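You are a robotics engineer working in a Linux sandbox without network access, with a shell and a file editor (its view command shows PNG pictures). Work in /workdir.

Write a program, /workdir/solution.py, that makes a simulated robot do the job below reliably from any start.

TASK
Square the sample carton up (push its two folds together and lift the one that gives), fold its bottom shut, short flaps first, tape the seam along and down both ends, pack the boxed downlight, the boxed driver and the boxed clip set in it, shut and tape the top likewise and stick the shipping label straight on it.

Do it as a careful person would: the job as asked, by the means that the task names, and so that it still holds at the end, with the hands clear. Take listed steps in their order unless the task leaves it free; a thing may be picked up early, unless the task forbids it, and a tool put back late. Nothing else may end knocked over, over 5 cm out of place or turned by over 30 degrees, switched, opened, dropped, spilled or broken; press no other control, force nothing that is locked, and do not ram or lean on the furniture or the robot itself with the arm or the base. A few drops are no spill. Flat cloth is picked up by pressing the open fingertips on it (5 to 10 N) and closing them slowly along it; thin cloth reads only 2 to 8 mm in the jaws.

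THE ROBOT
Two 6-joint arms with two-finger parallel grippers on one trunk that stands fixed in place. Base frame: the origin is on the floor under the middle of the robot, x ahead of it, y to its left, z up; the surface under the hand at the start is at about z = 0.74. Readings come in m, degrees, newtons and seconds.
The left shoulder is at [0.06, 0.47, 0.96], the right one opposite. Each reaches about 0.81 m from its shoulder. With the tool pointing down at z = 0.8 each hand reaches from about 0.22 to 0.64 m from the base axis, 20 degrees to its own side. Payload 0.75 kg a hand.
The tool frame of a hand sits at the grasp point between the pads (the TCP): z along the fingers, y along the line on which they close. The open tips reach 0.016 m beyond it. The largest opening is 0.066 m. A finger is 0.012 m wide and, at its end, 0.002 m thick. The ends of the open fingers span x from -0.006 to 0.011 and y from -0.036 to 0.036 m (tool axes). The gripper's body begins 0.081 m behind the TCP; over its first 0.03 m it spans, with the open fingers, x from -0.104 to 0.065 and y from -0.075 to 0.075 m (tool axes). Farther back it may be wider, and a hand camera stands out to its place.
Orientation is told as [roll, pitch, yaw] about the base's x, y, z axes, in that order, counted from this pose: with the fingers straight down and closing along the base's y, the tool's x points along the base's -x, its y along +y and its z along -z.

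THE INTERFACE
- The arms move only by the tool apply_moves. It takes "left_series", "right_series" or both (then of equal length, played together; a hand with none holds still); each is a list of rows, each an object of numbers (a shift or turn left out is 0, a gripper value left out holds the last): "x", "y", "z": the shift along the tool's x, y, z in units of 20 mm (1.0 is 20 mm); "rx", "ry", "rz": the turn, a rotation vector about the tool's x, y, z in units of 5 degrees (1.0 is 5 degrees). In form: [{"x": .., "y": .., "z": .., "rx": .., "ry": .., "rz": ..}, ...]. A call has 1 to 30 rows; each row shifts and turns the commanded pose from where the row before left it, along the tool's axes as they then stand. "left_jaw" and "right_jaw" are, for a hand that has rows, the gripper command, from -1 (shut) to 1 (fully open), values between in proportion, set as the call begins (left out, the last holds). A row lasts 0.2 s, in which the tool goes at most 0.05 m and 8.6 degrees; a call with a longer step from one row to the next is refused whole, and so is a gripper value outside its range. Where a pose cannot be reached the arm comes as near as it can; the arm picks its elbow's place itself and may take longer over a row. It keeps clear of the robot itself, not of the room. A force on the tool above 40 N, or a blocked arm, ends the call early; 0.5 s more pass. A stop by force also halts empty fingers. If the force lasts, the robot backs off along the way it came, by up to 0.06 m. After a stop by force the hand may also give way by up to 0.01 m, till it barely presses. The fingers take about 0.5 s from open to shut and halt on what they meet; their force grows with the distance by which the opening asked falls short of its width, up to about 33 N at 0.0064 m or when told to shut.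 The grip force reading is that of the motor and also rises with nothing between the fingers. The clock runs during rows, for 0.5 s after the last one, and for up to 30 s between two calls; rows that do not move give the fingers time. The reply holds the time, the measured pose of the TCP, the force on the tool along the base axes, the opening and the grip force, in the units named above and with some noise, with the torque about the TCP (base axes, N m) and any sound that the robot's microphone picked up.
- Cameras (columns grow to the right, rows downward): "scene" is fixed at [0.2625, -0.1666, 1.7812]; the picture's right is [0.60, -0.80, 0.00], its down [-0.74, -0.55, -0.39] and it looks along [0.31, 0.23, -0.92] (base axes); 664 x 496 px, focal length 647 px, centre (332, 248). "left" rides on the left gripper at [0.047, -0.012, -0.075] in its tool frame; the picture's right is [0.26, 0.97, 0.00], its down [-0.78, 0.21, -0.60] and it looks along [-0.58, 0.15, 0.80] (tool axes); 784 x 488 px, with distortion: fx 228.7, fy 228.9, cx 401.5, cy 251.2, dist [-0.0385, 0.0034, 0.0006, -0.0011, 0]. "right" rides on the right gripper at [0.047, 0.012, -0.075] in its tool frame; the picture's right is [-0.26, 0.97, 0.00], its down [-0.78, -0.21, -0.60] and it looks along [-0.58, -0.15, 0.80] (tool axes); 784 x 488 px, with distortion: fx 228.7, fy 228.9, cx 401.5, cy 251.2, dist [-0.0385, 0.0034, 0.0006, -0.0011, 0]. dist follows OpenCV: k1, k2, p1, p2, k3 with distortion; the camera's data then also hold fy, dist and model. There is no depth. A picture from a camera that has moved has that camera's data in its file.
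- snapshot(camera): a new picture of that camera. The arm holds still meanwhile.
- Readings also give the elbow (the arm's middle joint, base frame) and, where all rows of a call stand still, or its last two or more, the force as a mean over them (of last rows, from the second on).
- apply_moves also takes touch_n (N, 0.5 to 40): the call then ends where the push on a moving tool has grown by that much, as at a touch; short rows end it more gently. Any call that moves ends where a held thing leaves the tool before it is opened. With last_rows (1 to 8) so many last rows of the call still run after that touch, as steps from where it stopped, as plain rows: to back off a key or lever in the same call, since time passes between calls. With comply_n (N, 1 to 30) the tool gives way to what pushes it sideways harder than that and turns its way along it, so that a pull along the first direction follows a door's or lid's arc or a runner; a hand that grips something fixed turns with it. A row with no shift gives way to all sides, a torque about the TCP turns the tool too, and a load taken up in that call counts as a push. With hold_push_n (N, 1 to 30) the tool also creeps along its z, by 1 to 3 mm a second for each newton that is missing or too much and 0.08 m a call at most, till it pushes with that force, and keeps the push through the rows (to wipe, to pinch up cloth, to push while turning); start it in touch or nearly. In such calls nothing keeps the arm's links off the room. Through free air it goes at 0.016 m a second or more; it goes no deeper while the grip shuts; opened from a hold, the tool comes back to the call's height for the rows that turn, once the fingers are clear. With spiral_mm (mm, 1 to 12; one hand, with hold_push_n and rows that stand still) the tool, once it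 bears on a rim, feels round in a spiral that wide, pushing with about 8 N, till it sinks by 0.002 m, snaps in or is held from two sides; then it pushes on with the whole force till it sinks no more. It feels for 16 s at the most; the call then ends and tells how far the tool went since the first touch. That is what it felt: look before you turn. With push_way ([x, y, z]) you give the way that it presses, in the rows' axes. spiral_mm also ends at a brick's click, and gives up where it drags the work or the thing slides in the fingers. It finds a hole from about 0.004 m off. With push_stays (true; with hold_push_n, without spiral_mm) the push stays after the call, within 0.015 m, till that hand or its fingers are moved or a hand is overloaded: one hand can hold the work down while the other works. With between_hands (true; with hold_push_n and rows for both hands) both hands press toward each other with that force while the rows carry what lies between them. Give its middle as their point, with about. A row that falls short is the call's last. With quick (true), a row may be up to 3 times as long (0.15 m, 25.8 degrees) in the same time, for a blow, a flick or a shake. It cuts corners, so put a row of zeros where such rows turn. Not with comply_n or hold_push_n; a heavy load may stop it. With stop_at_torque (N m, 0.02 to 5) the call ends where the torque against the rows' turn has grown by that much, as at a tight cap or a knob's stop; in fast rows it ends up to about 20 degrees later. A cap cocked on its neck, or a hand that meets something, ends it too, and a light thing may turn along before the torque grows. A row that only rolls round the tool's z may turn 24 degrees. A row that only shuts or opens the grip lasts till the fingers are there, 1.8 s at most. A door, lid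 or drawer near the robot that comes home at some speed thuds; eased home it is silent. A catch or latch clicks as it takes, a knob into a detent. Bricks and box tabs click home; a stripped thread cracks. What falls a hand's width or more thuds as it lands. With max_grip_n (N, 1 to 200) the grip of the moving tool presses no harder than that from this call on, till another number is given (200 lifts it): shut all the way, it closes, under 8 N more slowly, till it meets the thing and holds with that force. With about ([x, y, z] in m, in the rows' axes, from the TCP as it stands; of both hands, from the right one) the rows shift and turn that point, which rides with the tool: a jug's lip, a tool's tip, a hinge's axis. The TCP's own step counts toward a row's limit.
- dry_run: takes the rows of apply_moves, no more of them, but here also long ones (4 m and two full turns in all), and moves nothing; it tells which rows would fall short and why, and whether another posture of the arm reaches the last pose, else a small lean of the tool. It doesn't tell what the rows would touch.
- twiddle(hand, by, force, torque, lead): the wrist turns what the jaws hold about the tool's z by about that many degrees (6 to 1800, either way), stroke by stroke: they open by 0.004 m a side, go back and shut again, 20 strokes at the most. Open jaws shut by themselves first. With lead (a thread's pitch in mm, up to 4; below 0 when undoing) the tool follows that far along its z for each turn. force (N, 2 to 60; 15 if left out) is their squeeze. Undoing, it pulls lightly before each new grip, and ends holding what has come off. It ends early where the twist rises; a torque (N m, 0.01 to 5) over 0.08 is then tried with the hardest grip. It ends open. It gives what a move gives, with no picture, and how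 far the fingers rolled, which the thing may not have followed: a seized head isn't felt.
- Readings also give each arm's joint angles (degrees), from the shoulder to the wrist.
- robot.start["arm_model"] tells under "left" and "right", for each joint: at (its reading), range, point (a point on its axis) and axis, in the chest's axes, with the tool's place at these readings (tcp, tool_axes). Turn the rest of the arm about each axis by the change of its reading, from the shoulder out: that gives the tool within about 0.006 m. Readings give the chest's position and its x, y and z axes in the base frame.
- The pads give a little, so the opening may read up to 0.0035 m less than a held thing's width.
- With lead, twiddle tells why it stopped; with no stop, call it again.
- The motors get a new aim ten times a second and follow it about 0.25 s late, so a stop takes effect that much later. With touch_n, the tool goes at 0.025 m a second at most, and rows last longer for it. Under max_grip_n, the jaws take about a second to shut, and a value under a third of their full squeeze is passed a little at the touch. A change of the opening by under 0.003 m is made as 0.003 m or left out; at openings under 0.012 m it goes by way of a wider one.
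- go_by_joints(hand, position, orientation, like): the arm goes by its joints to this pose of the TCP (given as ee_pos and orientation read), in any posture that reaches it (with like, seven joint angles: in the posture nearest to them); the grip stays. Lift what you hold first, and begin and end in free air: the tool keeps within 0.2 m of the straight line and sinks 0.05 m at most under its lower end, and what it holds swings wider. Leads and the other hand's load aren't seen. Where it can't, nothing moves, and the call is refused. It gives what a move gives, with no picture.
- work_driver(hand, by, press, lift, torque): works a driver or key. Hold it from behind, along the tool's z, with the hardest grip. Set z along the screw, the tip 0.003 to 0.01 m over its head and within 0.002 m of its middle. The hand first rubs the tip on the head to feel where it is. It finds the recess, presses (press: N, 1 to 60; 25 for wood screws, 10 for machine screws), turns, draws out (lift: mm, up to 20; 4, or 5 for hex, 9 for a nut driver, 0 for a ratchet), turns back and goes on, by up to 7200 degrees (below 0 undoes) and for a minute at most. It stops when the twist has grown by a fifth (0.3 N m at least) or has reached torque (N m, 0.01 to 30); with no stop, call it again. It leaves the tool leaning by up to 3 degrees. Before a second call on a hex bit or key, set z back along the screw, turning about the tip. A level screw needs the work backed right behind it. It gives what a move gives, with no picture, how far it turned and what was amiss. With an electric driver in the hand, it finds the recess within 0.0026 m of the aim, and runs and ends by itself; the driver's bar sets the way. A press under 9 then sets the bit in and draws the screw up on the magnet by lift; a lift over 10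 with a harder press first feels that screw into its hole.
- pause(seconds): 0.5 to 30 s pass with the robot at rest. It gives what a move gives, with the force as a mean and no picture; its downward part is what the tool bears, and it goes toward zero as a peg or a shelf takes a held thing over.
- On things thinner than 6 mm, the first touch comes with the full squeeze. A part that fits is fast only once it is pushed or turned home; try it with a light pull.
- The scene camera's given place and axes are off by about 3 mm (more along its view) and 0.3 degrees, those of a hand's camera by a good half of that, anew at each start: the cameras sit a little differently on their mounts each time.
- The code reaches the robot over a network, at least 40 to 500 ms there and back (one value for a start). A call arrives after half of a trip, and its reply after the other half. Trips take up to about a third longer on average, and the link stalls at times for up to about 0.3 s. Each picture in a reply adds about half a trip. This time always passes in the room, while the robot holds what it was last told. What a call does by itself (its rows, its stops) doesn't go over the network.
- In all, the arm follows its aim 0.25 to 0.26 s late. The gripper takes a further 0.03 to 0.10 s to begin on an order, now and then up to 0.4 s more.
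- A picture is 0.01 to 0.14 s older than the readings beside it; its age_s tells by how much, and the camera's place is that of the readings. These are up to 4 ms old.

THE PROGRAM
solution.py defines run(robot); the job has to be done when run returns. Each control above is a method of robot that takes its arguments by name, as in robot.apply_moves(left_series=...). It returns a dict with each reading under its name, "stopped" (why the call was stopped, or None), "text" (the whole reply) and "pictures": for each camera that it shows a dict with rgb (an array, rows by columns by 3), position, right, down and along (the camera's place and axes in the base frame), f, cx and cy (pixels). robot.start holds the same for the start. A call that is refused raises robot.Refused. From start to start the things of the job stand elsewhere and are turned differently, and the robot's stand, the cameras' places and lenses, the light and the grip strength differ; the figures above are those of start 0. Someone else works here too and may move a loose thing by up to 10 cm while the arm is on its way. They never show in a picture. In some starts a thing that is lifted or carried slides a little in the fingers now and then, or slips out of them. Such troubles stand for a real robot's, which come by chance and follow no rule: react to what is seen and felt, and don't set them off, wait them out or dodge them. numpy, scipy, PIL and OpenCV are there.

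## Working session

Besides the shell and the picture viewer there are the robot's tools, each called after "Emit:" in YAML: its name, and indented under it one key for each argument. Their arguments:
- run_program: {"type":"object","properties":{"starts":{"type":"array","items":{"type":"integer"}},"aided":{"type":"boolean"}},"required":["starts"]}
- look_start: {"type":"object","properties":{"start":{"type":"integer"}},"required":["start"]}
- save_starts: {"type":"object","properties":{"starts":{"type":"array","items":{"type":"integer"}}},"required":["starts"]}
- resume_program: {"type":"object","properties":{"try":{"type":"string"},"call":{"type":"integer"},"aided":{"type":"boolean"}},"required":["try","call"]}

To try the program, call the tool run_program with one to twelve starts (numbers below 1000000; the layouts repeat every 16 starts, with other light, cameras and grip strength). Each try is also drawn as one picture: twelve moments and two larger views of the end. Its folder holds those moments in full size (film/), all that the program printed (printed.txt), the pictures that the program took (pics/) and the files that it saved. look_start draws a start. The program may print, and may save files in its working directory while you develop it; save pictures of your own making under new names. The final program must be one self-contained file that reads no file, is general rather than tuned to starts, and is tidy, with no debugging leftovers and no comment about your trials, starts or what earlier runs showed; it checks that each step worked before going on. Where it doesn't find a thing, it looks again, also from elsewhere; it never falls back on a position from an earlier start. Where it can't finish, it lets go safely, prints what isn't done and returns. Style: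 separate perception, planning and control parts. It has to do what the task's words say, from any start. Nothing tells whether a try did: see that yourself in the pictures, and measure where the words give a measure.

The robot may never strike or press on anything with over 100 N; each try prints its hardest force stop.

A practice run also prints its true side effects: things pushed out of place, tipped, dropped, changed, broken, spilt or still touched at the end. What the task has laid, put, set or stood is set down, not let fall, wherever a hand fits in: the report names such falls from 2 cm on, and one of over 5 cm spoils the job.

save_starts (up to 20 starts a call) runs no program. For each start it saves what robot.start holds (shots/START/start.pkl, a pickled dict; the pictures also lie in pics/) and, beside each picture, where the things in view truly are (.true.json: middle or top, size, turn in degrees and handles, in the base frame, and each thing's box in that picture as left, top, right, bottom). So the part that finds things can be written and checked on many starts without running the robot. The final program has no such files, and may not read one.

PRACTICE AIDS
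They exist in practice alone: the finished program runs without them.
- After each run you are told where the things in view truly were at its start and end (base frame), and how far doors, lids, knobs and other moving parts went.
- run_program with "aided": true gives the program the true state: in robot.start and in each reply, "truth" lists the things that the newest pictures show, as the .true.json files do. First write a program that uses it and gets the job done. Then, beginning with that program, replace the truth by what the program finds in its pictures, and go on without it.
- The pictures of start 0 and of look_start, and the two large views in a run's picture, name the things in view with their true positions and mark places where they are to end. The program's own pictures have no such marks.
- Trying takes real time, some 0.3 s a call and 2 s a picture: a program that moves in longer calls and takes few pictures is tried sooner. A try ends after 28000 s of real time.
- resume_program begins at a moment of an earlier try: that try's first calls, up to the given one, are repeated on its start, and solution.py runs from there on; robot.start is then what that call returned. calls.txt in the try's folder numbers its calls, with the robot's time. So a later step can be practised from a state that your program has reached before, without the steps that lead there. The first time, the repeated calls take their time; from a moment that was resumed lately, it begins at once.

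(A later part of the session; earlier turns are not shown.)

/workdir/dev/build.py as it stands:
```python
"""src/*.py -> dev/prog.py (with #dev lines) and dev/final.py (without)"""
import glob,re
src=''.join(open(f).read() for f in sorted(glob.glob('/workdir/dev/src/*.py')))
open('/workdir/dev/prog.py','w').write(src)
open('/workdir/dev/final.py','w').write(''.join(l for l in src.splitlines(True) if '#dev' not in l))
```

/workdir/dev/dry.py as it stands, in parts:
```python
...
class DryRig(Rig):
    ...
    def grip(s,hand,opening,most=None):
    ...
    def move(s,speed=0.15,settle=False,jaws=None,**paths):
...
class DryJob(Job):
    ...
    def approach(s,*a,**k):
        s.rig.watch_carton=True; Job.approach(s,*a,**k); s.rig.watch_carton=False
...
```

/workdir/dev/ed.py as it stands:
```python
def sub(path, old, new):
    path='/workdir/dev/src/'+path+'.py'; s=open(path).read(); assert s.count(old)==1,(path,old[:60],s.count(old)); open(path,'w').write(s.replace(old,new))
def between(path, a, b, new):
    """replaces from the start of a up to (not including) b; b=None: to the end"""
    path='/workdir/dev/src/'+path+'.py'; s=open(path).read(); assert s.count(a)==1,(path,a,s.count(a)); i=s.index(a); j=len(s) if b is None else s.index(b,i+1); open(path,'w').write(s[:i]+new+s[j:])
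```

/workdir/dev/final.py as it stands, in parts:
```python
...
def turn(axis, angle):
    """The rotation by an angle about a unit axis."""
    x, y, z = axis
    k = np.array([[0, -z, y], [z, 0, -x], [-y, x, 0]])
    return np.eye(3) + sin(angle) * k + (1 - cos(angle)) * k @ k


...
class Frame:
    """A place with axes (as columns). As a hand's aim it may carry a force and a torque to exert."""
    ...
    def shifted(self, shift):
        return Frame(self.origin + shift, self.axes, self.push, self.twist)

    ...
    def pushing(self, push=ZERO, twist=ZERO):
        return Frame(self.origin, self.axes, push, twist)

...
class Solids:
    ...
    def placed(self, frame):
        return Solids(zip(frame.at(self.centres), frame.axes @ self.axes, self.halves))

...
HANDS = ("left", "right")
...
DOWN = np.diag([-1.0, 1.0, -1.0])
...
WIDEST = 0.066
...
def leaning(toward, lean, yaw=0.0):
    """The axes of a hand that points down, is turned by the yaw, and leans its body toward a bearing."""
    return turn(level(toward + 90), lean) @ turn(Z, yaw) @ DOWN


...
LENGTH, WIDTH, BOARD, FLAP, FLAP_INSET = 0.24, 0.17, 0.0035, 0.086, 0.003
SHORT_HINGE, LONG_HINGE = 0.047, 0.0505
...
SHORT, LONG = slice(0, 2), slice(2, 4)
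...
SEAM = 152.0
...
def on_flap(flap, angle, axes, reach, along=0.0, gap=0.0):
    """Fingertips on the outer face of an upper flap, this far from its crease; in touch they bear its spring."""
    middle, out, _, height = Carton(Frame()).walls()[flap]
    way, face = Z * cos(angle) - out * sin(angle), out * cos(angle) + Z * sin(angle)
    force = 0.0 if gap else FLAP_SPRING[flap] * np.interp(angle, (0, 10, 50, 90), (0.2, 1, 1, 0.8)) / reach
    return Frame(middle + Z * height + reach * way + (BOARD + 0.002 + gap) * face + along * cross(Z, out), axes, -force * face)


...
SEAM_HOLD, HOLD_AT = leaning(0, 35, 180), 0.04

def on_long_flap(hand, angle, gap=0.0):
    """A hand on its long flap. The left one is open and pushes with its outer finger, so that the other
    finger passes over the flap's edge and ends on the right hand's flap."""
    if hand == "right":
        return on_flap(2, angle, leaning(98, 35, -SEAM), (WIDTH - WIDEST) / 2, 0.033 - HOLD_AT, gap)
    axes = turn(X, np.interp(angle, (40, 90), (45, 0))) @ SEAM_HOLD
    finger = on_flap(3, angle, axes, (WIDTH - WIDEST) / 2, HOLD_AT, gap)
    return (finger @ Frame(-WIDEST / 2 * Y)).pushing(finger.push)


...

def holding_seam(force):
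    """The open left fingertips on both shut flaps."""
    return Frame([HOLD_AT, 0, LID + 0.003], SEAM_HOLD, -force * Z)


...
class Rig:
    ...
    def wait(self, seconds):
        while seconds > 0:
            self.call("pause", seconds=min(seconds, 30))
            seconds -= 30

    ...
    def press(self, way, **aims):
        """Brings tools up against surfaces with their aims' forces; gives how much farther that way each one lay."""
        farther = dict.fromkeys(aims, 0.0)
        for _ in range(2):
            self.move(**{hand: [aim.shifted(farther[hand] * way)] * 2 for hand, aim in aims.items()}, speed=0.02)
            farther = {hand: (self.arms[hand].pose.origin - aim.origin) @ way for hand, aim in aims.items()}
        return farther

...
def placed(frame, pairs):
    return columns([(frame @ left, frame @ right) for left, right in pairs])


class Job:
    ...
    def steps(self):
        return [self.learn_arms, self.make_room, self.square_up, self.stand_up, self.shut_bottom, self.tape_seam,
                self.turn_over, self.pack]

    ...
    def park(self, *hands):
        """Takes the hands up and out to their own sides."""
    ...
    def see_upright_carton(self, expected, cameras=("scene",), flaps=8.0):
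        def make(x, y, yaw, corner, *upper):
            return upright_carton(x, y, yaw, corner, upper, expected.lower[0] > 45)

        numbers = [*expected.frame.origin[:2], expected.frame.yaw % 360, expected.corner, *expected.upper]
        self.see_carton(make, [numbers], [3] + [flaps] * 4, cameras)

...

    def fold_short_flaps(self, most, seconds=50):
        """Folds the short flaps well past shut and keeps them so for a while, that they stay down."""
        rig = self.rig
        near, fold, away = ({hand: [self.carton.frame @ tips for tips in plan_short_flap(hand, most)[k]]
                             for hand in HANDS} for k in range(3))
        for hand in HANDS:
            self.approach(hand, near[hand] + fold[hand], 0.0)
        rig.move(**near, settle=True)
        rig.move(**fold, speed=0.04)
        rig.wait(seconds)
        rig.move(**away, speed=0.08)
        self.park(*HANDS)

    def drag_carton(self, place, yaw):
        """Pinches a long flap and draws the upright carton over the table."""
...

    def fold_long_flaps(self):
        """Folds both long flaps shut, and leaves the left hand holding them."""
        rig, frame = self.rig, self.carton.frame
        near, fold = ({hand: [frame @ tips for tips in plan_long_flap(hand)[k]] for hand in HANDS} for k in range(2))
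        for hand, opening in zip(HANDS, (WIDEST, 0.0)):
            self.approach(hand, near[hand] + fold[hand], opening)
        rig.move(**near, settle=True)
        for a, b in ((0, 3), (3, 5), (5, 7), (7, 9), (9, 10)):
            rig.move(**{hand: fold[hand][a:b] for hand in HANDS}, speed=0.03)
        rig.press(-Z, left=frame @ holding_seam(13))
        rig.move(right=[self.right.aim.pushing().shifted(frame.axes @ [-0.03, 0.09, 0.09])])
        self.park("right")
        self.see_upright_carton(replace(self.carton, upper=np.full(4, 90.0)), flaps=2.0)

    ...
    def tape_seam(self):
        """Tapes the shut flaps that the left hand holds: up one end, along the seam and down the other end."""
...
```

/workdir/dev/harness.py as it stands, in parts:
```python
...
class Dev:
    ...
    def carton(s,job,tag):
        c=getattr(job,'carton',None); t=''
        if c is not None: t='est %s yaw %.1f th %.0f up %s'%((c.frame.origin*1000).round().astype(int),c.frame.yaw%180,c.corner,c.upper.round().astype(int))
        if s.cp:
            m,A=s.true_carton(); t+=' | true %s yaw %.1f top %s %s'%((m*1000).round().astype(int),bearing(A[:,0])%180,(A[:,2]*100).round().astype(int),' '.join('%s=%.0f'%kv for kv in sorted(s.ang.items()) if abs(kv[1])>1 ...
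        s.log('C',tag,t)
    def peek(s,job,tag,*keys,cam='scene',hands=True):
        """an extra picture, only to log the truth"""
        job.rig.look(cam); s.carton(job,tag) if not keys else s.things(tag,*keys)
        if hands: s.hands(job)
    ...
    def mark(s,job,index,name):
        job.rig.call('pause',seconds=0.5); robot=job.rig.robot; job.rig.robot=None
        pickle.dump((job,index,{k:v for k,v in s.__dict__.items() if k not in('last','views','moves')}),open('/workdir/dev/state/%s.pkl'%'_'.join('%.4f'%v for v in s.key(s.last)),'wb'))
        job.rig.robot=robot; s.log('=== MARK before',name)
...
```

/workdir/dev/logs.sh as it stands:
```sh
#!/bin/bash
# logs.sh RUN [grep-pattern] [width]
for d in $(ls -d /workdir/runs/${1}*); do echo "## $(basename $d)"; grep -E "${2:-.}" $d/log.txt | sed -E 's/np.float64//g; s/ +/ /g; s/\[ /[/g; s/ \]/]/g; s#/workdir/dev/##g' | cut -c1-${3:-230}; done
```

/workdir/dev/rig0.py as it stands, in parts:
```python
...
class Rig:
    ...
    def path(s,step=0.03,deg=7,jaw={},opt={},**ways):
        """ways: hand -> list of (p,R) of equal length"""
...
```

View /workdir/pics/m.png

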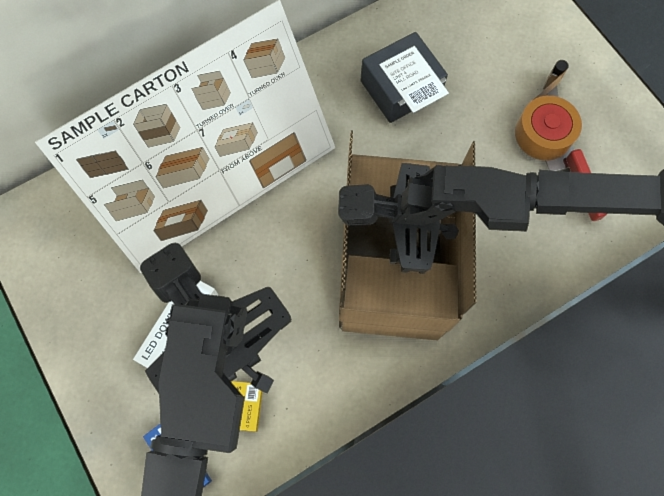

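```bash
cd /workdir && cat > /tmp/e.py <<'EOF'
from ed import *
between('46_plan_flaps','def on_long_flap(hand, angle, gap=0.0):','def holding_seam(force):','''def on_near_flap(angle, gap=0.0):
    """The shut right fingertips on the long flap on the +y side."""
    return on_flap(2, angle, leaning(98, 35, -SEAM), (WIDTH - WIDEST) / 2, 0.033 - HOLD_AT, gap)


def on_far_flap(angle, raised=45.0, gap=0.0, along=HOLD_AT):
    """The open left hand on the other long flap. It pushes with its outer finger, and is rolled to raise
    the inner one, which passes over the flap's edge and ends on the right hand's flap."""
    finger = on_flap(3, angle, turn(X, raised) @ SEAM_HOLD, (WIDTH - WIDEST) / 2, along, gap)
    return (finger @ Frame(-WIDEST / 2 * Y)).pushing(finger.push)


def way_to_flap(on):
    return [on(0, gap=0.03).shifted(0.09 * Z), on(0, gap=0.015)]


def plan_long_flaps(head_start=0):
    """Pairs of frames in which both hands fold the long flaps shut. The left hand's may have a head start."""
    return [(on_far_flap(max(angle, head_start), np.interp(angle, (40, 90), (45, 0))), on_near_flap(angle))
            for angle in range(0, 91, 10)]


def wedging(z):
    """The open right fingers in the gap between the short flaps, which they take down with them."""
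    return Frame([0.0, -0.002, SHORT_HINGE + z], turn(X, -np.interp(z, (0.04, 0.12), (10, 22))) @ turn(Z, -90) @ DOWN)


def beside_wedge(angle, gap=0.0):
    return on_far_flap(angle, 75, gap, 0.06)


''')
between('60_job','    def fold_long_flaps(self):','        rig.press(-Z, left=frame @ holding_seam(13))','''    def trap_short_flaps(self):
        """Short flaps that stand up would bar the long ones. The right hand holds them down till the
        left one has folded its long flap over them; gives the angle at which it holds that flap."""
        rig, frame = self.rig, self.carton.frame
        wedge = [frame @ wedging(z) for z in (0.12, 0.04, -0.022)]
        near = [frame @ tips for tips in way_to_flap(beside_wedge)]
        fold = [frame @ beside_wedge(angle) for angle in (0, 10, 20, 30, 38, 46)]
        onward = [frame @ on_far_flap(angle, raised) for angle, raised in ((55, 65), (65, 55), (75, 45))]
        self.approach("left", near + fold + onward + [frame @ holding_seam(0)], WIDEST)
        rig.move(left=near[1:], settle=True)
        self.approach("right", wedge, WIDEST)
        rig.move(right=wedge[1:2], settle=True)
        rig.move(right=wedge[2:], speed=0.03)
        DEV.peek(self, "wedged")  #dev
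        rig.move(left=fold, speed=0.03)
        DEV.peek(self, "trapped")  #dev
        rig.grip("right", 0.03)
        rig.move(right=wedge[1::-1] + [wedge[0].shifted(0.09 * frame.axes[:, 1])], speed=0.08)
        DEV.peek(self, "out")  #dev
        rig.move(left=onward, speed=0.03)
        DEV.peek(self, "onward")  #dev
        return 75

    def fold_long_flaps(self):
        """Folds both long flaps shut, and leaves the left hand holding them."""
        rig, frame = self.rig, self.carton.frame
        head_start = self.trap_short_flaps() if min(self.carton.upper[SHORT]) < 91 else 0
        fold = placed(frame, plan_long_flaps(head_start))
        for hand, on, opening in (("left", on_far_flap, WIDEST), ("right", on_near_flap, 0.0))[bool(head_start):]:
            near = [frame @ tips for tips in way_to_flap(on)]
            self.approach(hand, near + fold[hand], opening)
            rig.move(**{hand: near}, settle=True)
        for a, b in ((0, 3), (3, 5), (5, 7), (7, 9), (9, 10)):
            rig.move(**{hand: fold[hand][a:b] for hand in HANDS}, speed=0.03)
            DEV.peek(self, "longs")  #dev
''')
sub('60_job','''                self.turn_over, self.pack]''','''                self.turn_over, self.pack, self.fold_top_short_flaps, self.fold_long_flaps, self.tape_seam]''')
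sub('60_job','''    def fold_short_flaps(self, most, seconds=50):''','''    def fold_top_short_flaps(self):
        self.park("left")
        self.see_upright_carton(self.carton)
        self.drag_carton(self.work, 90)
        self.fold_short_flaps(126)
        self.see_upright_carton(replace(self.carton, upper=np.array([75.0, 75, 0, 0])))
        self.drag_carton(self.work, SEAM)

    def fold_short_flaps(self, most):''')
sub('60_job','rig.wait(seconds)','rig.wait(50)')
EOF
./py /tmp/e.py && python3 dev/build.py && ./py dev/dry.py 11,0,2,7 fold_top_short_flaps,fold_long_flaps,tape_seam 2>&1 | cut -c1-330
```

```text
11 work [385. -40.] l:cli 767s/11s 
    tape_seam: G left 10 (tape_top:2270)
    fold_top_short_flaps: hands 4 (fold_short_flaps:2086)
    fold_long_flaps: hands 4 (press:1738)
    tape_seam: G left 10 (tape_top:2270), G fixt 2 (tape_seam:2293)
0 work [418. -40.] l:dow l:dri l:cli 800s/11s 
    tape_seam: G left 10 (tape_top:2270), r sing 6 (tape_top:2280)
    fold_top_short_flaps: hands 4 (fold_short_flaps:2086)
    fold_long_flaps: hands 4 (press:1738)
    tape_seam: G left 10 (tape_top:2270)
2 work [385. -40.] l:dow l:cli r:dri l:dri 812s/12s 
    tape_seam: G left 10 (tape_top:2270)
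    fold_top_short_flaps: hands 4 (fold_short_flaps:2086)
    fold_long_flaps: hands 4 (press:1738)
    tape_seam: G left 10 (tape_top:2270), G fixt 2 (tape_seam:2293)
7 work [385. -40.] l:dow l:dri l:cli 799s/12s 
    tape_seam: G left 10 (tape_top:2270)
    fold_top_short_flaps: hands 4 (fold_short_flaps:2086)
    fold_long_flaps: hands 4 (press:1738)
    tape_seam: G left 10 (tape_top:2270), G fixt 2 (tape_seam:2293)
```

```bash
cd /workdir && cat > solution.py <<'EOF'
import sys; sys.path.insert(0,'/workdir/dev')
import harness
def run(robot): harness.run(robot,until='tape_seam')
EOF
```

```text
(no output)
```

Emit:
resume_program:
  try: "077_start11"
  call: 524
  aided: true

```text
start 11: the program ran to its end; ended at 1205 s after 70 calls; force stops 1, the hardest at 44 N; side effects: order back top is still touched; picture: runs/078_start11/film.png
truly, at the start (base frame, m): sample carton middle [0.378, 0.009, 0.742], turned -102.0 degrees; boxed downlight middle [0.495, 0.324, 0.761], turned -60.0 degrees; sample carton inside top [0.334, 0.018, 0.828], turned -102.0 degrees; boxed driver middle [0.305, 0.422, 0.756], turned 6.0 degrees; boxed clip set middle [0.321, 0.292, 0.755], turned -37.0 degrees; shipping label middle [0.66, -0.255, 0.815], turned -91.0 degrees; sample carton back wall middle [0.343, -0.158, 0.752], turned to 178.0 degrees (shut 90.0, open 0.0); sample carton back bottom flap middle [0.251, -0.138, 0.752], turned to 0.0 degrees (shut 90.0, open 0.0); sample carton left wall middle [0.385, 0.043, 0.749], turned to 2.0 degrees (shut 90.0, open 0.0); sample carton back top flap middle [0.434, -0.177, 0.752], turned to 0.0 degrees (shut 90.0, open 0.0); sample carton front bottom flap middle [0.286, 0.028, 0.742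], turned to 0.0 degrees (shut 90.0, open 0.0); sample carton left bottom flap middle [0.297, 0.062, 0.749], turned to 0.0 degrees (shut 90.0, open 0.0); sample carton front top flap middle [0.469, -0.011, 0.742], turned to 0.0 degrees (shut 90.0, open 0.0); sample carton left top flap middle [0.473, 0.024, 0.749], turned to 0.0 degrees (shut 90.0, open 0.0); leaflet middle [0.727, 0.136, 0.873], turned -86.0 degrees; red tape gun middle [0.428, -0.428, 0.769], turned -16.0 degrees
truly, at the end (base frame, m): sample carton middle [0.365, -0.171, 0.792], turned 169.0 degrees; boxed downlight middle [0.489, 0.334, 0.761], turned -60.0 degrees; sample carton inside top [0.382, -0.086, 0.748], turned 169.0 degrees; boxed driver middle [0.338, -0.061, 0.763], turned -12.0 degrees; boxed clip set middle [0.443, -0.083, 0.762], turned 169.0 degrees; shipping label middle [0.66, -0.255, 0.815], turned -91.0 degrees; sample carton back top flap middle [0.393, 0.0, 0.886], turned to 1.1 degrees (shut 90.0, open 0.0); sample carton front top flap middle [0.365, -0.171, 0.886], turned to 0.3 degrees (shut 90.0, open 0.0); sample carton right top flap middle [0.301, -0.068, 0.851], turned to 74.8 degrees (shut 90.0, open 0.0); sample carton back wall middle [0.394, 0.001, 0.793], turned to 91.8 degrees (shut 90.0, open 0.0); sample carton right wall middle [0.26, -0.061, 0.793], turned to 88.2 degrees (shut 90.0, open 0.0); sample carton back bottom flap middle [0.385, -0.042, 0.742], turned to 89.9 degrees (shut 90.0, open 0.0); sample carton left top flap middle [0.458, -0.102, 0.851], turned to 74.5 degrees (shut 90.0, open 0.0); sample carton right bottom flap middle [0.302, -0.069, 0.746], turned to 89.7 degrees (shut 90.0, open 0.0); sample carton front bottom flap middle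 [0.373, -0.128, 0.742], turned to 89.9 degrees (shut 90.0, open 0.0); sample carton left bottom flap middle [0.456, -0.101, 0.746], turned to 89.7 degrees (shut 90.0, open 0.0)
truly, parts that move: sample carton back wall turns from 90 (shut) to 0 (open) degrees: 178 at the start, 91.8 to 178 on the way, 91.8 at the end; sample carton back bottom flap turns from 90 (shut) to 0 (open) degrees: 0 at the start, 0 to 90.2 on the way, 89.9 at the end; sample carton left wall turns from 90 (shut) to 0 (open) degrees: 2 at the start, 2 to 88.2 on the way, 88.2 at the end; sample carton back top flap turns from 90 (shut) to 0 (open) degrees: 0 at the start, -0.5 to 3.6 on the way, 1.1 at the end; sample carton front bottom flap turns from 90 (shut) to 0 (open) degrees: 0 at the start, 0 to 90.2 on the way, 89.9 at the end; sample carton left bottom flap turns from 90 (shut) to 0 (open) degrees: 0 at the start, 0 to 90 on the way, 89.7 at the end; sample carton front top flap turns from 90 (shut) to 0 (open) degrees: 0 at the start, -0.9 to 2.3 on the way, 0.3 at the end; sample carton left top flap turns from 90 (shut) to 0 (open) degrees: 0 at the start, 0 to 123.6 on the way, 74.5 at the end
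```

```bash
cd /workdir && dev/logs.sh 078 . 260
```

```text
## 078_start11
524/1013 RESUMED 184.55
528/1022 C seen 114/119 doubt [0.3 0.4 0.2 0.3] est [384 -38 794] yaw 91.0 th 88 up [0 1 -1 1] | true [379 -38 792] yaw 91.4 top [0 0 100] bb=90 fb=90 lb=90 rb=90 th=88
537/1039 C dragged est [384 -38 794] yaw 91.0 th 88 up [0 1 -1 1] | true [380 -39 792] yaw 90.8 top [0 0 100] bb=90 fb=90 lb=90 rb=90 th=88
537/1039 r [300 -64 896] miss [1 1 2 0 0 0] F [4 6 1] op 2 q [54 16 101 17 50 -44] |
543/1049 C seen 118/119 doubt [0.3 0.4 0.2 0.3] est [385 -38 794] yaw 91.1 th 88 up [0 1 0 1] | true [380 -39 792] yaw 90.8 top [0 0 100] bb=90 fb=90 lb=90 rb=90 th=88
549/1067 C shorts est [385 -38 794] yaw 91.1 th 88 up [0 1 0 1] | true [380 -39 792] yaw 90.8 top [0 0 100] bb=90 fb=90 lb=90 lt=123 rb=90 rt=124 th=88
549/1067 l [426 43 819] miss [7 4 3 0 0 1] F [-2 4 5] op 0 q [56 41 75 -20 53 63] | r [427 -117 819] miss [5 -4 3 0 0 0] F [-2 -4 5] op 0 q [50 30 94 -20 44 64] |
558/1131 C seen 121/128 doubt [0.3 0.4 0.2 0.3] est [384 -36 794] yaw 91.3 th 89 up [75 75 -2 1] | true [379 -39 792] yaw 90.8 top [0 0 100] bb=90 fb=90 lb=90 lt=123 rb=90 rt=124 th=88
565/1148 C dragged est [384 -36 794] yaw 91.3 th 89 up [75 75 -2 1] | true [383 -44 793] yaw 151.2 top [0 0 100] bb=90 fb=90 lb=90 lt=75 rb=90 rt=75 th=88
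565/1148 r [368 -130 894] miss [1 -2 -1 0 0 0] F [-4 -3 0] op 2 q [39 29 80 20 81 -116] |
571/1160 C seen 112/129 doubt [0.3 0.4 0.2 0.3] est [387 -40 794] yaw 151.2 th 87 up [75 75 0 3] | true [383 -44 792] yaw 151.2 top [0 0 100] bb=90 fb=90 lb=90 lt=75 rb=90 rt=75 th=88
572/1161 === MARK before fold_long_flaps
580/1180 C wedged est [387 -40 794] yaw 151.2 th 87 up [75 75 0 3] | true [383 -44 792] yaw 151.2 top [0 0 100] bb=90 fb=90 lb=90 lt=90 rb=90 rt=106 th=88
580/1180 l [381 73 926] miss [-1 0 -2 0 0 0] F [0 0 2] op 66 q [33 23 121 116 57 -70] | r [384 -34 821] miss [-4 4 2 0 0 0] F [-1 -1 4] op 65 q [53 38 77 3 56 -8] |
583/1185 C trapped est [387 -40 794] yaw 151.2 th 87 up [75 75 0 3] | true [380 -72 792] yaw 165.3 top [0 0 100] bb=90 bt=4 fb=90 lb=90 lt=85 rb=90 rt=108 th=88
583/1185 l [347 23 909] miss [-8 -3 -7 1 1 -1] F [-1 6 4] op 66 q [42 26 119 125 54 -74] | r [384 -36 819] miss [-5 3 0 0 0 0] F [-1 0 4] op 65 q [52 38 77 3 57 -8] |
587/1192 C out est [387 -40 794] yaw 151.2 th 87 up [75 75 0 3] | true [379 -76 793] yaw 167.1 top [0 0 100] bb=90 fb=90 lb=90 lt=75 rb=90 rt=75 th=88
587/1192 l [342 19 908] miss [-13 -7 -8 1 0 -2] F [-2 3 2] op 66 q [43 26 119 125 54 -74] | r [344 -116 960] miss [-1 1 -1 0 0 0] F [3 4 1] op 30 q [49 5 103 7 52 -13] |
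590/1196 C onward est [387 -40 794] yaw 151.2 th 87 up [75 75 0 3] | true [379 -84 793] yaw 168.6 top [0 0 100] bb=90 fb=90 lb=90 lt=74 rb=90 rt=75 th=88
590/1196 l [353 -8 874] miss [-5 2 -12 1 1 0] F [-2 5 1] op 66 q [52 24 109 102 19 -61] | r [344 -117 960] miss [-1 1 -1 0 0 0] F [3 4 1] op 30 q [49 5 103 7 52 -13] |
594/1205 STOPPED stopped in row 4 (right hand): the force on the tool passed its limit at 44 N (the readings are from after the stop); the commanded pose is now the measured one
594/1205 TEXT apply_moves stops so far: 1, the hardest at 44 N
594/1205 EXC File "prog.py", line 1732, in settle
 self.move(**{arm.hand: [arm.aim] * 3 for arm in off})
 ~~~~~~~~~^^^^^^^^^^^^^^^^^^^^^^^^^^^^^^^^^^^^^^^^^^^^
 File "prog.py", line 1712, in move
 self.check(self.call("apply_moves", **series), arms)
 ~~~~~~~~~~^^^^^^^^^^^^^^^^^^^^^^^^^^^^^^^^^^^^^^^^^^
 File "prog.py", line 1721, in check
 raise Trouble(f"a move was stopped: {reply['stopped']}")
prog.Trouble: a move was stopped: stopped in row 4 (right hand): the force on the tool passed its limit at 44 N (the readings are from after the stop); the commanded pose is now the measured one
594/1205 END real 90 s
```

```bash
cd /workdir && cat > /tmp/e.py <<'EOF'
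from ed import *
between('46_plan_flaps','def on_far_flap(angle','def holding_seam(force):','''def on_far_flap(angle, raised=45.0, gap=0.0, reach=(WIDTH - WIDEST) / 2):
    """The open left hand on the other long flap. It pushes with its outer finger, and is rolled to raise
    the inner one, which passes over the flap's edge and ends on the right hand's flap."""
    finger = on_flap(3, angle, turn(X, raised) @ SEAM_HOLD, reach, HOLD_AT, gap)
    return (finger @ Frame(-WIDEST / 2 * Y)).pushing(finger.push)


def way_to_flap(on, angle=0):
    return [on(angle, gap=0.03).shifted(0.09 * Z), on(angle, gap=0.015)]


def plan_long_flaps():
    """Pairs of frames in which the hands fold both long flaps at once, so that their pushes cancel."""
    return [(on_far_flap(angle, np.interp(angle, (40, 90), (45, 0))), on_near_flap(angle)) for angle in range(0, 91, 10)]


def plan_long_flaps_in_turn():
    """The left hand's path that shuts its half folded flap, and pairs of frames in which it then
    holds the carton down by that flap while the right hand folds the other."""
    first = [on_far_flap(angle, 50, reach=np.interp(angle, (35, 90), (0.072, 0.052))) for angle in range(30, 91, 10)]
    return first, [(on_far_flap(90, np.interp(angle, (50, 90), (55, 0))).pushing(-18 * Z), on_near_flap(angle))
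                   for angle in range(0, 91, 10)]


def wedging(z):
    """The open right fingers in the gap between the short flaps, which they take down with them."""
    return Frame([0.0, -0.002, SHORT_HINGE + z], turn(X, -np.interp(z, (0.04, 0.12), (10, 22))) @ turn(Z, -90) @ DOWN)


def pinching_far_flap(angle, back=0.0):
    """The left fingertips round the end of their long flap, out of the right hand's way."""
    crease = Frame([0.0, -WIDTH / 2, LONG_HINGE], turn(X, -angle))
    return crease @ Frame([0.098, -BOARD / 2, 0.064], turn(Y, 50) @ turn(Z, 180) @ DOWN) @ Frame(-back * Z)


''')
between('60_job','    def trap_short_flaps(self):','        rig.press(-Z, left=frame @ holding_seam(13))','''    def trap_short_flaps(self):
        """Short flaps that stand up would bar the long ones. The right hand holds them down while the
        left one bends its long flap over them, so far that it stays there."""
        rig, frame = self.rig, self.carton.frame
        wedge = [frame @ wedging(z) for z in (0.12, 0.04, -0.032)]
        near = [frame @ pinching_far_flap(0, 0.07).shifted(up * Z) for up in (0.04, 0.0)]
        bend = [frame @ pinching_far_flap(angle) for angle in (0, 10, 20, 30, 42, 53, 64, 75)]
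        self.approach("left", near + bend, 0.04)
        self.approach("right", wedge, WIDEST)
        rig.move(left=near[1:], right=wedge[1:2], settle=True)
        rig.move(right=wedge[2:], speed=0.03)
        DEV.peek(self, "wedged")  #dev
        rig.move(left=bend[:1], speed=0.06, settle=True)
        rig.grip("left", 0.0)
        rig.move(left=bend[:5], speed=0.03)
        DEV.peek(self, "trapped")  #dev
        rig.grip("right", 0.03)
        rig.move(right=wedge[1::-1] + [wedge[0].shifted(0.12 * frame.axes[:, 1])], speed=0.08)
        DEV.peek(self, "out")  #dev
        rig.move(left=bend[5:], speed=0.03)
        DEV.peek(self, "onward")  #dev
        rig.wait(40)
        rig.move(left=bend[:3:-1], speed=0.04)
        rig.grip("left", 0.03)
        rig.move(left=[frame @ pinching_far_flap(42, 0.07)], speed=0.06)
        self.park(*HANDS)
        self.see_upright_carton(replace(self.carton, upper=np.array([87.0, 87, 0, 36])))

    def come_to_flap(self, hand, near, fold):
        near = [self.carton.frame @ tips for tips in near]
        self.approach(hand, near + fold, WIDEST if hand == "left" else 0.0)
        self.rig.move(**{hand: near}, settle=True)

    def fold_long_flaps(self):
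        """Folds both long flaps shut, and leaves the left hand holding them."""
        rig = self.rig
        if min(self.carton.upper[SHORT]) < 91:
            self.trap_short_flaps()
            frame = self.carton.frame
            first, pairs = plan_long_flaps_in_turn()
            first, fold = [frame @ tips for tips in first], placed(frame, pairs)
            self.come_to_flap("left", way_to_flap(on_far_flap, 25), first + fold["left"])
            rig.move(left=first + fold["left"][:1], speed=0.03)
            DEV.peek(self, "first")  #dev
        else:
            frame = self.carton.frame
            fold = placed(frame, plan_long_flaps())
            self.come_to_flap("left", way_to_flap(on_far_flap), fold["left"])
        self.come_to_flap("right", way_to_flap(on_near_flap), fold["right"])
        for a, b in ((0, 3), (3, 5), (5, 7), (7, 9), (9, 10)):
            rig.move(**{hand: fold[hand][a:b] for hand in HANDS}, speed=0.03)
            DEV.peek(self, "longs")  #dev
''')
EOF
./py /tmp/e.py && python3 dev/build.py && SKIP=1 ./py dev/dry.py 11,0 fold_long_flaps,shut_bottom 2>&1 | cut -c1-330; cat > solution.py <<'EOF'
import sys; sys.path.insert(0,'/workdir/dev')
import harness
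def f(job,dev,mark): job.fold_long_flaps(); mark('tape top')
def run(robot): harness.run(robot,extra=f,skip=True)
EOF
```

```text
11 work [385. -40.] l:cli 692s/10s 
    shut_bottom: hands 2 (fold_short_flaps:2095)
    fold_long_flaps: l fixt 7 (trap_short_flaps:2135), hands 4 (press:1747)
0 work [418. -40.] l:dow l:dri l:cli 728s/11s 
    shut_bottom: hands 2 (fold_short_flaps:2095)
    fold_long_flaps: l fixt 9 (trap_short_flaps:2135), hands 4 (press:1747)
```

```bash
cd /workdir && sed -i 's/turn(Y, 50) @ turn(Z, 180) @ DOWN) @ Frame(-back/turn(Y, 44) @ turn(Z, 180) @ DOWN) @ Frame(-back/' dev/src/46_plan_flaps.py && python3 dev/build.py && SKIP=1 ./py dev/dry.py 11 fold_long_flaps 2>&1 | cut -c1-330
```

```text
11 work [385. -40.] l:cli 691s/10s 
    fold_long_flaps: hands 4 (press:1747), l fixt 8 (trap_short_flaps:2135)
```

Emit:
resume_program:
  try: "078_start11"
  call: 572
  aided: true

```text
start 11: the program ran to its end; ended at 1295 s after 53 calls; force stops 1, the hardest at 40 N; side effects: order back top is still touched; order front top is still touched; picture: runs/079_start11/film.png
truly, at the start (base frame, m): sample carton middle [0.378, 0.009, 0.742], turned -102.0 degrees; boxed downlight middle [0.495, 0.324, 0.761], turned -60.0 degrees; sample carton inside top [0.334, 0.018, 0.828], turned -102.0 degrees; boxed driver middle [0.305, 0.422, 0.756], turned 6.0 degrees; boxed clip set middle [0.321, 0.292, 0.755], turned -37.0 degrees; shipping label middle [0.66, -0.255, 0.815], turned -91.0 degrees; sample carton back wall middle [0.343, -0.158, 0.752], turned to 178.0 degrees (shut 90.0, open 0.0); sample carton back bottom flap middle [0.251, -0.138, 0.752], turned to 0.0 degrees (shut 90.0, open 0.0); sample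 carton left wall middle [0.385, 0.043, 0.749], turned to 2.0 degrees (shut 90.0, open 0.0); sample carton back top flap middle [0.434, -0.177, 0.752], turned to 0.0 degrees (shut 90.0, open 0.0); sample carton front bottom flap middle [0.286, 0.028, 0.742], turned to 0.0 degrees (shut 90.0, open 0.0); sample carton left bottom flap middle [0.297, 0.062, 0.749], turned to 0.0 degrees (shut 90.0, open 0.0); sample carton front top flap middle [0.469, -0.011, 0.742], turned to 0.0 degrees (shut 90.0, open 0.0); sample carton left top flap middle [0.473, 0.024, 0.749], turned to 0.0 degrees (shut 90.0, open 0.0); leaflet middle [0.727, 0.136, 0.873], turned -86.0 degrees; red tape gun middle [0.428, -0.428, 0.769], turned -16.0 degrees
truly, at the end (base frame, m): sample carton middle [0.356, -0.122, 0.793], turned 154.0 degrees; boxed downlight middle [0.489, 0.334, 0.761], turned -60.0 degrees; shipping label middle [0.66, -0.255, 0.815], turned -91.0 degrees; sample carton front top flap middle [0.373, -0.088, 0.865], turned to 60.1 degrees (shut 90.0, open 0.0); sample carton right top flap middle [0.322, -0.007, 0.839], turned to 89.7 degrees (shut 90.0, open 0.0); sample carton back top flap middle [0.409, -0.003, 0.843], turned to 90.0 degrees (shut 90.0, open 0.0); sample carton left top flap middle [0.462, -0.079, 0.839], turned to 89.7 degrees (shut 90.0, open 0.0); sample carton right wall middle [0.283, 0.011, 0.792], turned to 88.2 degrees (shut 90.0, open 0.0); sample carton back wall middle [0.428, 0.036, 0.792], turned to 91.8 degrees (shut 90.0, open 0.0); sample carton front bottom flap middle [0.375, -0.083, 0.742], turned to 89.9 degrees (shut 90.0, open 0.0); sample carton left bottom flap middle [0.462, -0.079, 0.746], turned to 89.7 degrees (shut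 90.0, open 0.0); red tape gun middle [0.422, -0.415, 0.769], turned -6.0 degrees; label feeder middle [0.686, -0.256, 0.777], turned -91.0 degrees; leaflet middle [0.727, 0.136, 0.873], turned -86.0 degrees
truly, parts that move: sample carton back wall turns from 90 (shut) to 0 (open) degrees: 178 at the start, 91.8 to 178 on the way, 91.8 at the end; sample carton back bottom flap turns from 90 (shut) to 0 (open) degrees: 0 at the start, 0 to 90.2 on the way, 89.9 at the end; sample carton left wall turns from 90 (shut) to 0 (open) degrees: 2 at the start, 2 to 88.2 on the way, 88.2 at the end; sample carton back top flap turns from 90 (shut) to 0 (open) degrees: 0 at the start, -0.7 to 90.3 on the way, 90 at the end; sample carton front bottom flap turns from 90 (shut) to 0 (open) degrees: 0 at the start, 0 to 90.2 on the way, 89.9 at the end; sample carton left bottom flap turns from 90 (shut) to 0 (open) degrees: 0 at the start, 0 to 89.9 on the way, 89.7 at the end; sample carton front top flap turns from 90 (shut) to 0 (open) degrees: 0 at the start, -0.3 to 60.1 on the way, 60.1 at the end; sample carton left top flap turns from 90 (shut) to 0 (open) degrees: 0 at the start, 0 to 123.6 on the way, 89.7 at the end
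```

```bash
cd /workdir && dev/logs.sh 079 . 260
```

```text
## 079_start11
572/1161 RESUMED 0.10
581/1180 C wedged est [387 -40 794] yaw 151.2 th 87 up [75 75 0 3] | true [384 -44 792] yaw 151.3 top [0 0 100] bb=90 fb=90 lb=90 lt=102 rb=90 rt=108 th=88
581/1180 l [302 106 960] miss [1 0 1 0 0 0] F [1 -1 -2] op 40 q [70 -2 122 -51 36 73] | r [389 -38 812] miss [1 0 3 0 0 0] F [-1 1 3] op 65 q [52 39 77 3 55 -9] |
589/1193 C trapped est [387 -40 794] yaw 151.2 th 87 up [75 75 0 3] | true [384 -44 792] yaw 151.3 top [0 0 100] bb=90 bt=38 fb=90 lb=90 lt=103 rb=90 rt=109 th=88
589/1193 l [323 46 895] miss [1 1 2 0 0 1] F [1 4 3] op 3 q [80 31 95 -65 69 64] | r [389 -39 810] miss [1 0 1 0 0 0] F [0 1 3] op 65 q [52 39 77 3 55 -9] |
593/1201 C out est [387 -40 794] yaw 151.2 th 87 up [75 75 0 3] | true [383 -44 793] yaw 151.4 top [0 -1 100] bb=90 bt=38 fb=90 lb=90 lt=84 rb=90 rt=88 th=88
593/1201 l [322 45 895] miss [0 0 2 0 0 1] F [-1 4 3] op 3 q [80 31 95 -65 69 64] | r [330 -144 961] miss [-1 0 0 0 0 0] F [2 4 0] op 30 q [48 0 109 7 51 -15] |
596/1205 C onward est [387 -40 794] yaw 151.2 th 87 up [75 75 0 3] | true [382 -45 793] yaw 151.0 top [0 0 100] bb=90 bt=71 fb=90 lb=90 lt=88 rb=90 rt=89 th=88
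596/1205 l [312 27 866] miss [-1 -1 3 -1 0 0] F [1 5 4] op 3 q [85 52 78 -75 91 48] | r [329 -144 960] miss [-1 -1 -1 0 0 0] F [3 4 0] op 30 q [48 0 110 7 51 -15] |
607/1262 C seen 119/120 doubt [0.3 0.4 0.2 0.3] est [386 -42 794] yaw 151.1 th 88 up [87 87 0 39] | true [382 -45 793] yaw 151.0 top [0 0 100] bb=90 bt=71 fb=90 lb=90 lt=88 rb=90 rt=89 th=88
613/1277 C first est [386 -42 794] yaw 151.1 th 88 up [87 87 0 39] | true [382 -45 793] yaw 151.0 top [0 0 100] bb=90 bt=90 fb=90 lb=90 lt=90 rb=90 rt=90 th=88
613/1277 l [349 -15 874] miss [-9 -5 -3 0 0 -1] F [0 -5 19] op 62 q [50 27 111 120 31 -76] |
618/1287 C longs est [386 -42 794] yaw 151.1 th 88 up [87 87 0 39] | true [382 -44 793] yaw 151.0 top [0 0 100] bb=90 bt=90 fb=90 ft=19 lb=90 lt=90 rb=90 rt=90 th=88
618/1287 l [350 -14 874] miss [-8 -4 -3 0 0 -1] F [-1 -3 19] op 61 q [50 27 111 120 31 -76] | r [344 -103 894] miss [-1 -1 -1 0 0 0] F [-5 -9 3] op 0 q [46 9 117 34 26 22] |
621/1290 C longs est [386 -42 794] yaw 151.1 th 88 up [87 87 0 39] | true [382 -44 793] yaw 151.1 top [0 0 100] bb=90 bt=90 fb=90 ft=39 lb=90 lt=90 rb=90 rt=90 th=88
621/1290 l [350 -14 874] miss [-8 -4 -3 0 0 -1] F [-1 -3 21] op 61 q [50 27 111 120 31 -76] | r [353 -89 885] miss [0 -1 -3 0 0 0] F [-5 -9 3] op 0 q [47 13 114 33 26 23] |
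624/1293 C longs est [386 -42 794] yaw 151.1 th 88 up [87 87 0 39] | true [387 -40 793] yaw 152.6 top [0 0 100] bb=90 bt=90 fb=90 ft=52 lb=90 lt=90 rb=90 rt=90 th=88
624/1293 l [356 -11 871] miss [1 4 -1 0 0 0] F [-6 13 18] op 60 q [53 25 108 101 16 -61] | r [362 -79 876] miss [3 -3 1 0 0 0] F [-7 -13 10] op 0 q [47 15 112 34 25 22] |
625/1295 STOPPED stopped in row 5 (left hand): the force on the tool passed its limit at 40 N (the readings are from after the stop); the commanded pose is now the measured one
625/1295 TEXT apply_moves stops so far: 1, the hardest at 40 N
625/1295 EXC File "prog.py", line 2166, in fold_long_flaps
 rig.move(**{hand: fold[hand][a:b] for hand in HANDS}, speed=0.03)
 ~~~~~~~~^^^^^^^^^^^^^^^^^^^^^^^^^^^^^^^^^^^^^^^^^^^^^^^^^^^^^^^^^
 File "prog.py", line 1721, in move
 self.check(self.call("apply_moves", **series), arms)
 ~~~~~~~~~~^^^^^^^^^^^^^^^^^^^^^^^^^^^^^^^^^^^^^^^^^^
 File "prog.py", line 1730, in check
 raise Trouble(f"a move was stopped: {reply['stopped']}")
prog.Trouble: a move was stopped: stopped in row 5 (left hand): the force on the tool passed its limit at 40 N (the readings are from after the stop); the commanded pose is now the measured one
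625/1295 END real 74 s
```

```bash
cd /workdir && cat > /tmp/e.py <<'EOF'
from ed import *
sub('46_plan_flaps','''    return first, [(on_far_flap(90, np.interp(angle, (50, 90), (55, 0))).pushing(-18 * Z), on_near_flap(angle))
                   for angle in range(0, 91, 10)]''','''    stages = [(60, angle) for angle in range(0, 91, 10)] + [(0, 90)]
    return first, [(on_far_flap(90, raised).pushing(-14 * Z), on_near_flap(angle)) for raised, angle in stages]''')
sub('60_job','(7, 9), (9, 10)):','(7, 9), (9, 11)):')
EOF
./py /tmp/e.py && python3 dev/build.py && SKIP=1 ./py dev/dry.py 11,0 fold_long_flaps 2>&1 | cut -c1-330; cat > solution.py <<'EOF'
import sys; sys.path.insert(0,'/workdir/dev')
import harness
def f(job,dev,mark): job.fold_long_flaps(); mark('tape top'); job.tape_seam(); mark('label')
def run(robot): harness.run(robot,extra=f,skip=True)
EOF
```

```text
11 work [385. -40.] l:cli 692s/11s 
    fold_long_flaps: hands 4 (press:1747), l fixt 8 (trap_short_flaps:2135)
0 work [418. -40.] l:dow l:dri l:cli 728s/10s 
    fold_long_flaps: hands 4 (press:1747)
```

Emit:
resume_program:
  try: "078_start11"
  call: 572
  aided: true

```text
start 11: the program ran to its end; ended at 1497 s after 191 calls; force stops 0; side effects: none; picture: runs/080_start11/film.png
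truly, at the start (base frame, m): sample carton middle [0.378, 0.009, 0.742], turned -102.0 degrees; boxed downlight middle [0.495, 0.324, 0.761], turned -60.0 degrees; sample carton inside top [0.334, 0.018, 0.828], turned -102.0 degrees; boxed driver middle [0.305, 0.422, 0.756], turned 6.0 degrees; boxed clip set middle [0.321, 0.292, 0.755], turned -37.0 degrees; shipping label middle [0.66, -0.255, 0.815], turned -91.0 degrees; sample carton back wall middle [0.343, -0.158, 0.752], turned to 178.0 degrees (shut 90.0, open 0.0); sample carton back bottom flap middle [0.251, -0.138, 0.752], turned to 0.0 degrees (shut 90.0, open 0.0); sample carton left wall middle [0.385, 0.043, 0.749], turned to 2.0 degrees (shut 90.0, open 0.0); sample carton back top flap middle [0.434, -0.177, 0.752], turned to 0.0 degrees (shut 90.0, open 0.0); sample carton front bottom flap middle [0.286, 0.028, 0.742], turned to 0.0 degrees (shut 90.0, open 0.0); sample carton left bottom flap middle [0.297, 0.062, 0.749], turned to 0.0 degrees (shut 90.0, open 0.0); sample carton front top flap middle [0.469, -0.011, 0.742], turned to 0.0 degrees (shut 90.0, open 0.0); sample carton left top flap middle [0.473, 0.024, 0.749], turned to 0.0 degrees (shut 90.0, open 0.0); leaflet middle [0.727, 0.136, 0.873], turned -86.0 degrees; red tape gun middle [0.428, -0.428, 0.769], turned -16.0 degrees
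truly, at the end (base frame, m): sample carton middle [0.353, -0.119, 0.792], turned 152.0 degrees; boxed downlight middle [0.489, 0.334, 0.761], turned -60.0 degrees; shipping label middle [0.66, -0.255, 0.815], turned -91.0 degrees; red tape gun middle [0.417, -0.405, 0.769], turned 6.0 degrees
truly, parts that move: sample carton back wall turns from 90 (shut) to 0 (open) degrees: 178 at the start, 91.8 to 178 on the way, 91.8 at the end; sample carton back bottom flap turns from 90 (shut) to 0 (open) degrees: 0 at the start, 0 to 90 on the way, 89.9 at the end; sample carton left wall turns from 90 (shut) to 0 (open) degrees: 2 at the start, 2 to 88.2 on the way, 88.2 at the end; sample carton back top flap turns from 90 (shut) to 0 (open) degrees: 0 at the start, -1.3 to 90.3 on the way, 90.3 at the end; sample carton front bottom flap turns from 90 (shut) to 0 (open) degrees: 0 at the start, 0 to 90 on the way, 89.9 at the end; sample carton left bottom flap turns from 90 (shut) to 0 (open) degrees: 0 at the start, 0 to 89.7 on the way, 89.7 at the end; sample carton front top flap turns from 90 (shut) to 0 (open) degrees: 0 at the start, -0.1 to 90.3 on the way, 90.1 at the end; sample carton left top flap turns from 90 (shut) to 0 (open) degrees: 0 at the start, 0 to 103 on the way, 90 at the end
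```

```bash
cd /workdir && dev/logs.sh 080 . 200 | sed -n '12,$p' | grep -v -E ' l \[| C longs' | sed -E 's/ q \[.*//; s/est \[.*\| true/true/' | cut -c1-170
```

```text
612/1275 C first true [384 -46 793] yaw 150.4 top [0 1 100] bb=90 bt=89 fb=90 lb=90 lt=90 rb=90 rt=90 th=88
639/1313 C seen 63/68 doubt [0.4 0.3 0.2 0.5] true [391 -41 793] yaw 152.2 top [0 0 100] bb=90 bt=90 fb=90 ft=90 lb=90 lt=90 rb=90 rt=90 th=88
640/1314 === MARK before tape top
640/1314 lift 7 7 -20 9.857817516943868
645/1322 T est [427. -413. 769.] -6 red tape gun [422 -415 769] yaw -6.0 tilt 0
645/1322 lift 7 7 -20 8.165263022368066
652/1337 in hand [-0.1 0.8 -1.1 -6.5 1.2 -0.5] 129 217
656/1344 in hand [1.4 0.2 -0.9 -6.9 0.3 -0.4] 182 237
660/1349 G ready true [-139 5 -38] est [-143 9 -41] aim [-142 9 -42] turn [-0.1 0.7 -0.2] F [-5 -4 -7] tw -0.06 op 22.0 box [391 -41 792] 152
664/1354 G z -42 pry 9 true [-136 2 -46] est [-108 8 -25] aim [-109 9 -24] turn [-0.3 1.7 11.6] F [-3 0 -8] tw -0.58 op 24.3 box [391 -41 792] 152
665/1355 HEARD rip
667/1357 G z -42 pry 12 true [-136 1 -45] est [-102 8 -17] aim [-102 9 -18] turn [-0.3 1.9 14.] F [-3 -2 -7] tw -0.71 op 25.0 box [391 -41 792] 152
668/1359 HEARD rip
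670/1360 G z -23 pry 15 true [-134 -3 -27] est [-95 8 8] aim [-94 9 8] turn [-0.5 3. 16.4] F [-4 -2 -8] tw -0.77 op 26.1 box [391 -41 792] 152
671/1362 HEARD rip
673/1364 G z -3 pry 15 true [-135 -4 -9] est [-95 9 28] aim [-94 9 28] turn [-0.6 3.4 17.1] F [-4 -1 -9] tw -0.68 op 26.3 box [391 -41 792] 152
677/1367 in hand [8.1 -0.7 -1.1 -0.7 9.7 2.9] 166 236
681/1372 in hand [8.4 -0.8 -1.1 0.6 11. 0.2] 145 256
687/1380 G over top true [-106 -5 19] est [-109 0 20] aim [-110 0 19] turn [-0.6 3.5 -0.2] F [2 3 -5] tw 0.22 op 21.8 box [391 -41 792] 152
688/1382 HEARD rip
691/1384 G on top true [-104 -4 10] est [-109 1 11] aim [-110 0 11] turn [-0.6 3.4 -0.8] F [-1 -2 7] tw 0.08 op 21.8 box [391 -41 792] 152
692/1388 HEARD rip, rip
694/1389 G third true [-42 0 9] est [-45 2 11] aim [-40 0 11] turn [-0.5 2.9 -0.1] F [-2 -4 4] tw -0.04 op 21.8 box [391 -41 792] 152
697/1397 C left off true [391 -40 792] yaw 151.9 top [0 0 100] bb=90 bt=90 fb=90 ft=90 lb=90 lt=90 rb=90 rt=90 th=88
700/1405 HEARD rip, rip, rip
703/1406 in hand [10.5 -0.7 -1.3 -0.2 11.5 -0.3] 127 272
704/1406 G near end true [85 1 10] est [82 -1 10] aim [85 -1 9] turn [-0.5 2.7 -0.1] F [0 -4 4] tw -0.11 op 21.8 box [391 -40 792] 152
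705/1412 HEARD rip
707/1413 G end true [132 6 -1] est [130 6 -1] aim [122 0 9] turn [-0.6 3.3 0.2] F [1 1 -1] tw 0.50 op 21.8 box [391 -41 792] 152
713/1421 in hand [10.7 -0.6 -0.2 -0.4 11.4 -1.6] 147 286
717/1428 G ready true [141 -3 -9] est [142 0 -12] aim [143 0 -12] turn [-0.7 3.7 1.] F [-2 4 -3] tw 0.39 op 21.8 box [391 -41 792] 152
721/1433 G z -8 pry 9 true [136 -2 -17] est [108 0 15] aim [114 0 15] turn [-0.6 3.4 -11.5] F [0 3 -3] tw 0.78 op 25.0 box [391 -41 792] 152
724/1436 G z -8 pry 12 true [136 3 -15] est [105 0 24] aim [109 0 24] turn [-0.4 2.2 -13.6] F [0 3 -3] tw 0.79 op 25.6 box [391 -41 792] 152
727/1439 G z -8 pry 15 true [134 4 -13] est [102 -1 31] aim [103 0 32] turn [-0.3 1.8 -14.7] F [1 3 -3] tw 0.87 op 26.5 box [391 -41 792] 152
728/1441 HEARD rip
730/1442 G z -8 pry 18 true [135 5 -12] est [100 0 39] aim [98 0 41] turn [-0.3 1.6 -16.7] F [1 4 -3] tw 0.99 op 27.2 box [391 -41 792] 152
731/1444 HEARD rip
733/1446 G z -27 pry 18 true [135 6 -28] est [100 0 23] aim [98 0 22] turn [-0.3 1.4 -16.7] F [5 -1 -1] tw 0.83 op 27.2 box [391 -41 792] 152
734/1448 HEARD rip
736/1449 G z -48 pry 18 true [135 6 -51] est [101 0 0] aim [98 0 1] turn [-0.2 1.3 -16.8] F [1 4 -2] tw 0.69 op 27.2 box [391 -41 792] 152
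740/1452 in hand [13.7 -2.8 -0.1 3.9 9. -19.5] 118 213
741/1458 HEARD snap
743/1460 G away true [164 -1 58] est [163 0 57] aim [164 0 60] turn [-0.1 0.8 1.1] F [4 -5 -7] tw 0.31 op 27.2 box [391 -41 792] 152
750/1471 in hand [15.4 -2.9 0.2 -0.8 10.6 -10.5] 156 231
751/1471 G back true [-109 154 66] est [-111 157 65] aim [-110 159 66] turn [-0.4 2.3 0.3] F [3 3 -4] tw 0.26 op 23.8 box [391 -41 792] 152
751/1471 lay 7 -20 1.0 7.342388182813551
755/1483 T down red tape gun [421 -403 774] yaw 6.0 tilt 2
755/1483 r [362 -425 750] miss [3 -1 0 0 0 0] F [2 0 -1] op 22
760/1489 T laid red tape gun [417 -405 769] yaw 6.0 tilt 0
763/1497 === MARK before label
763/1497 END real 235 s
```

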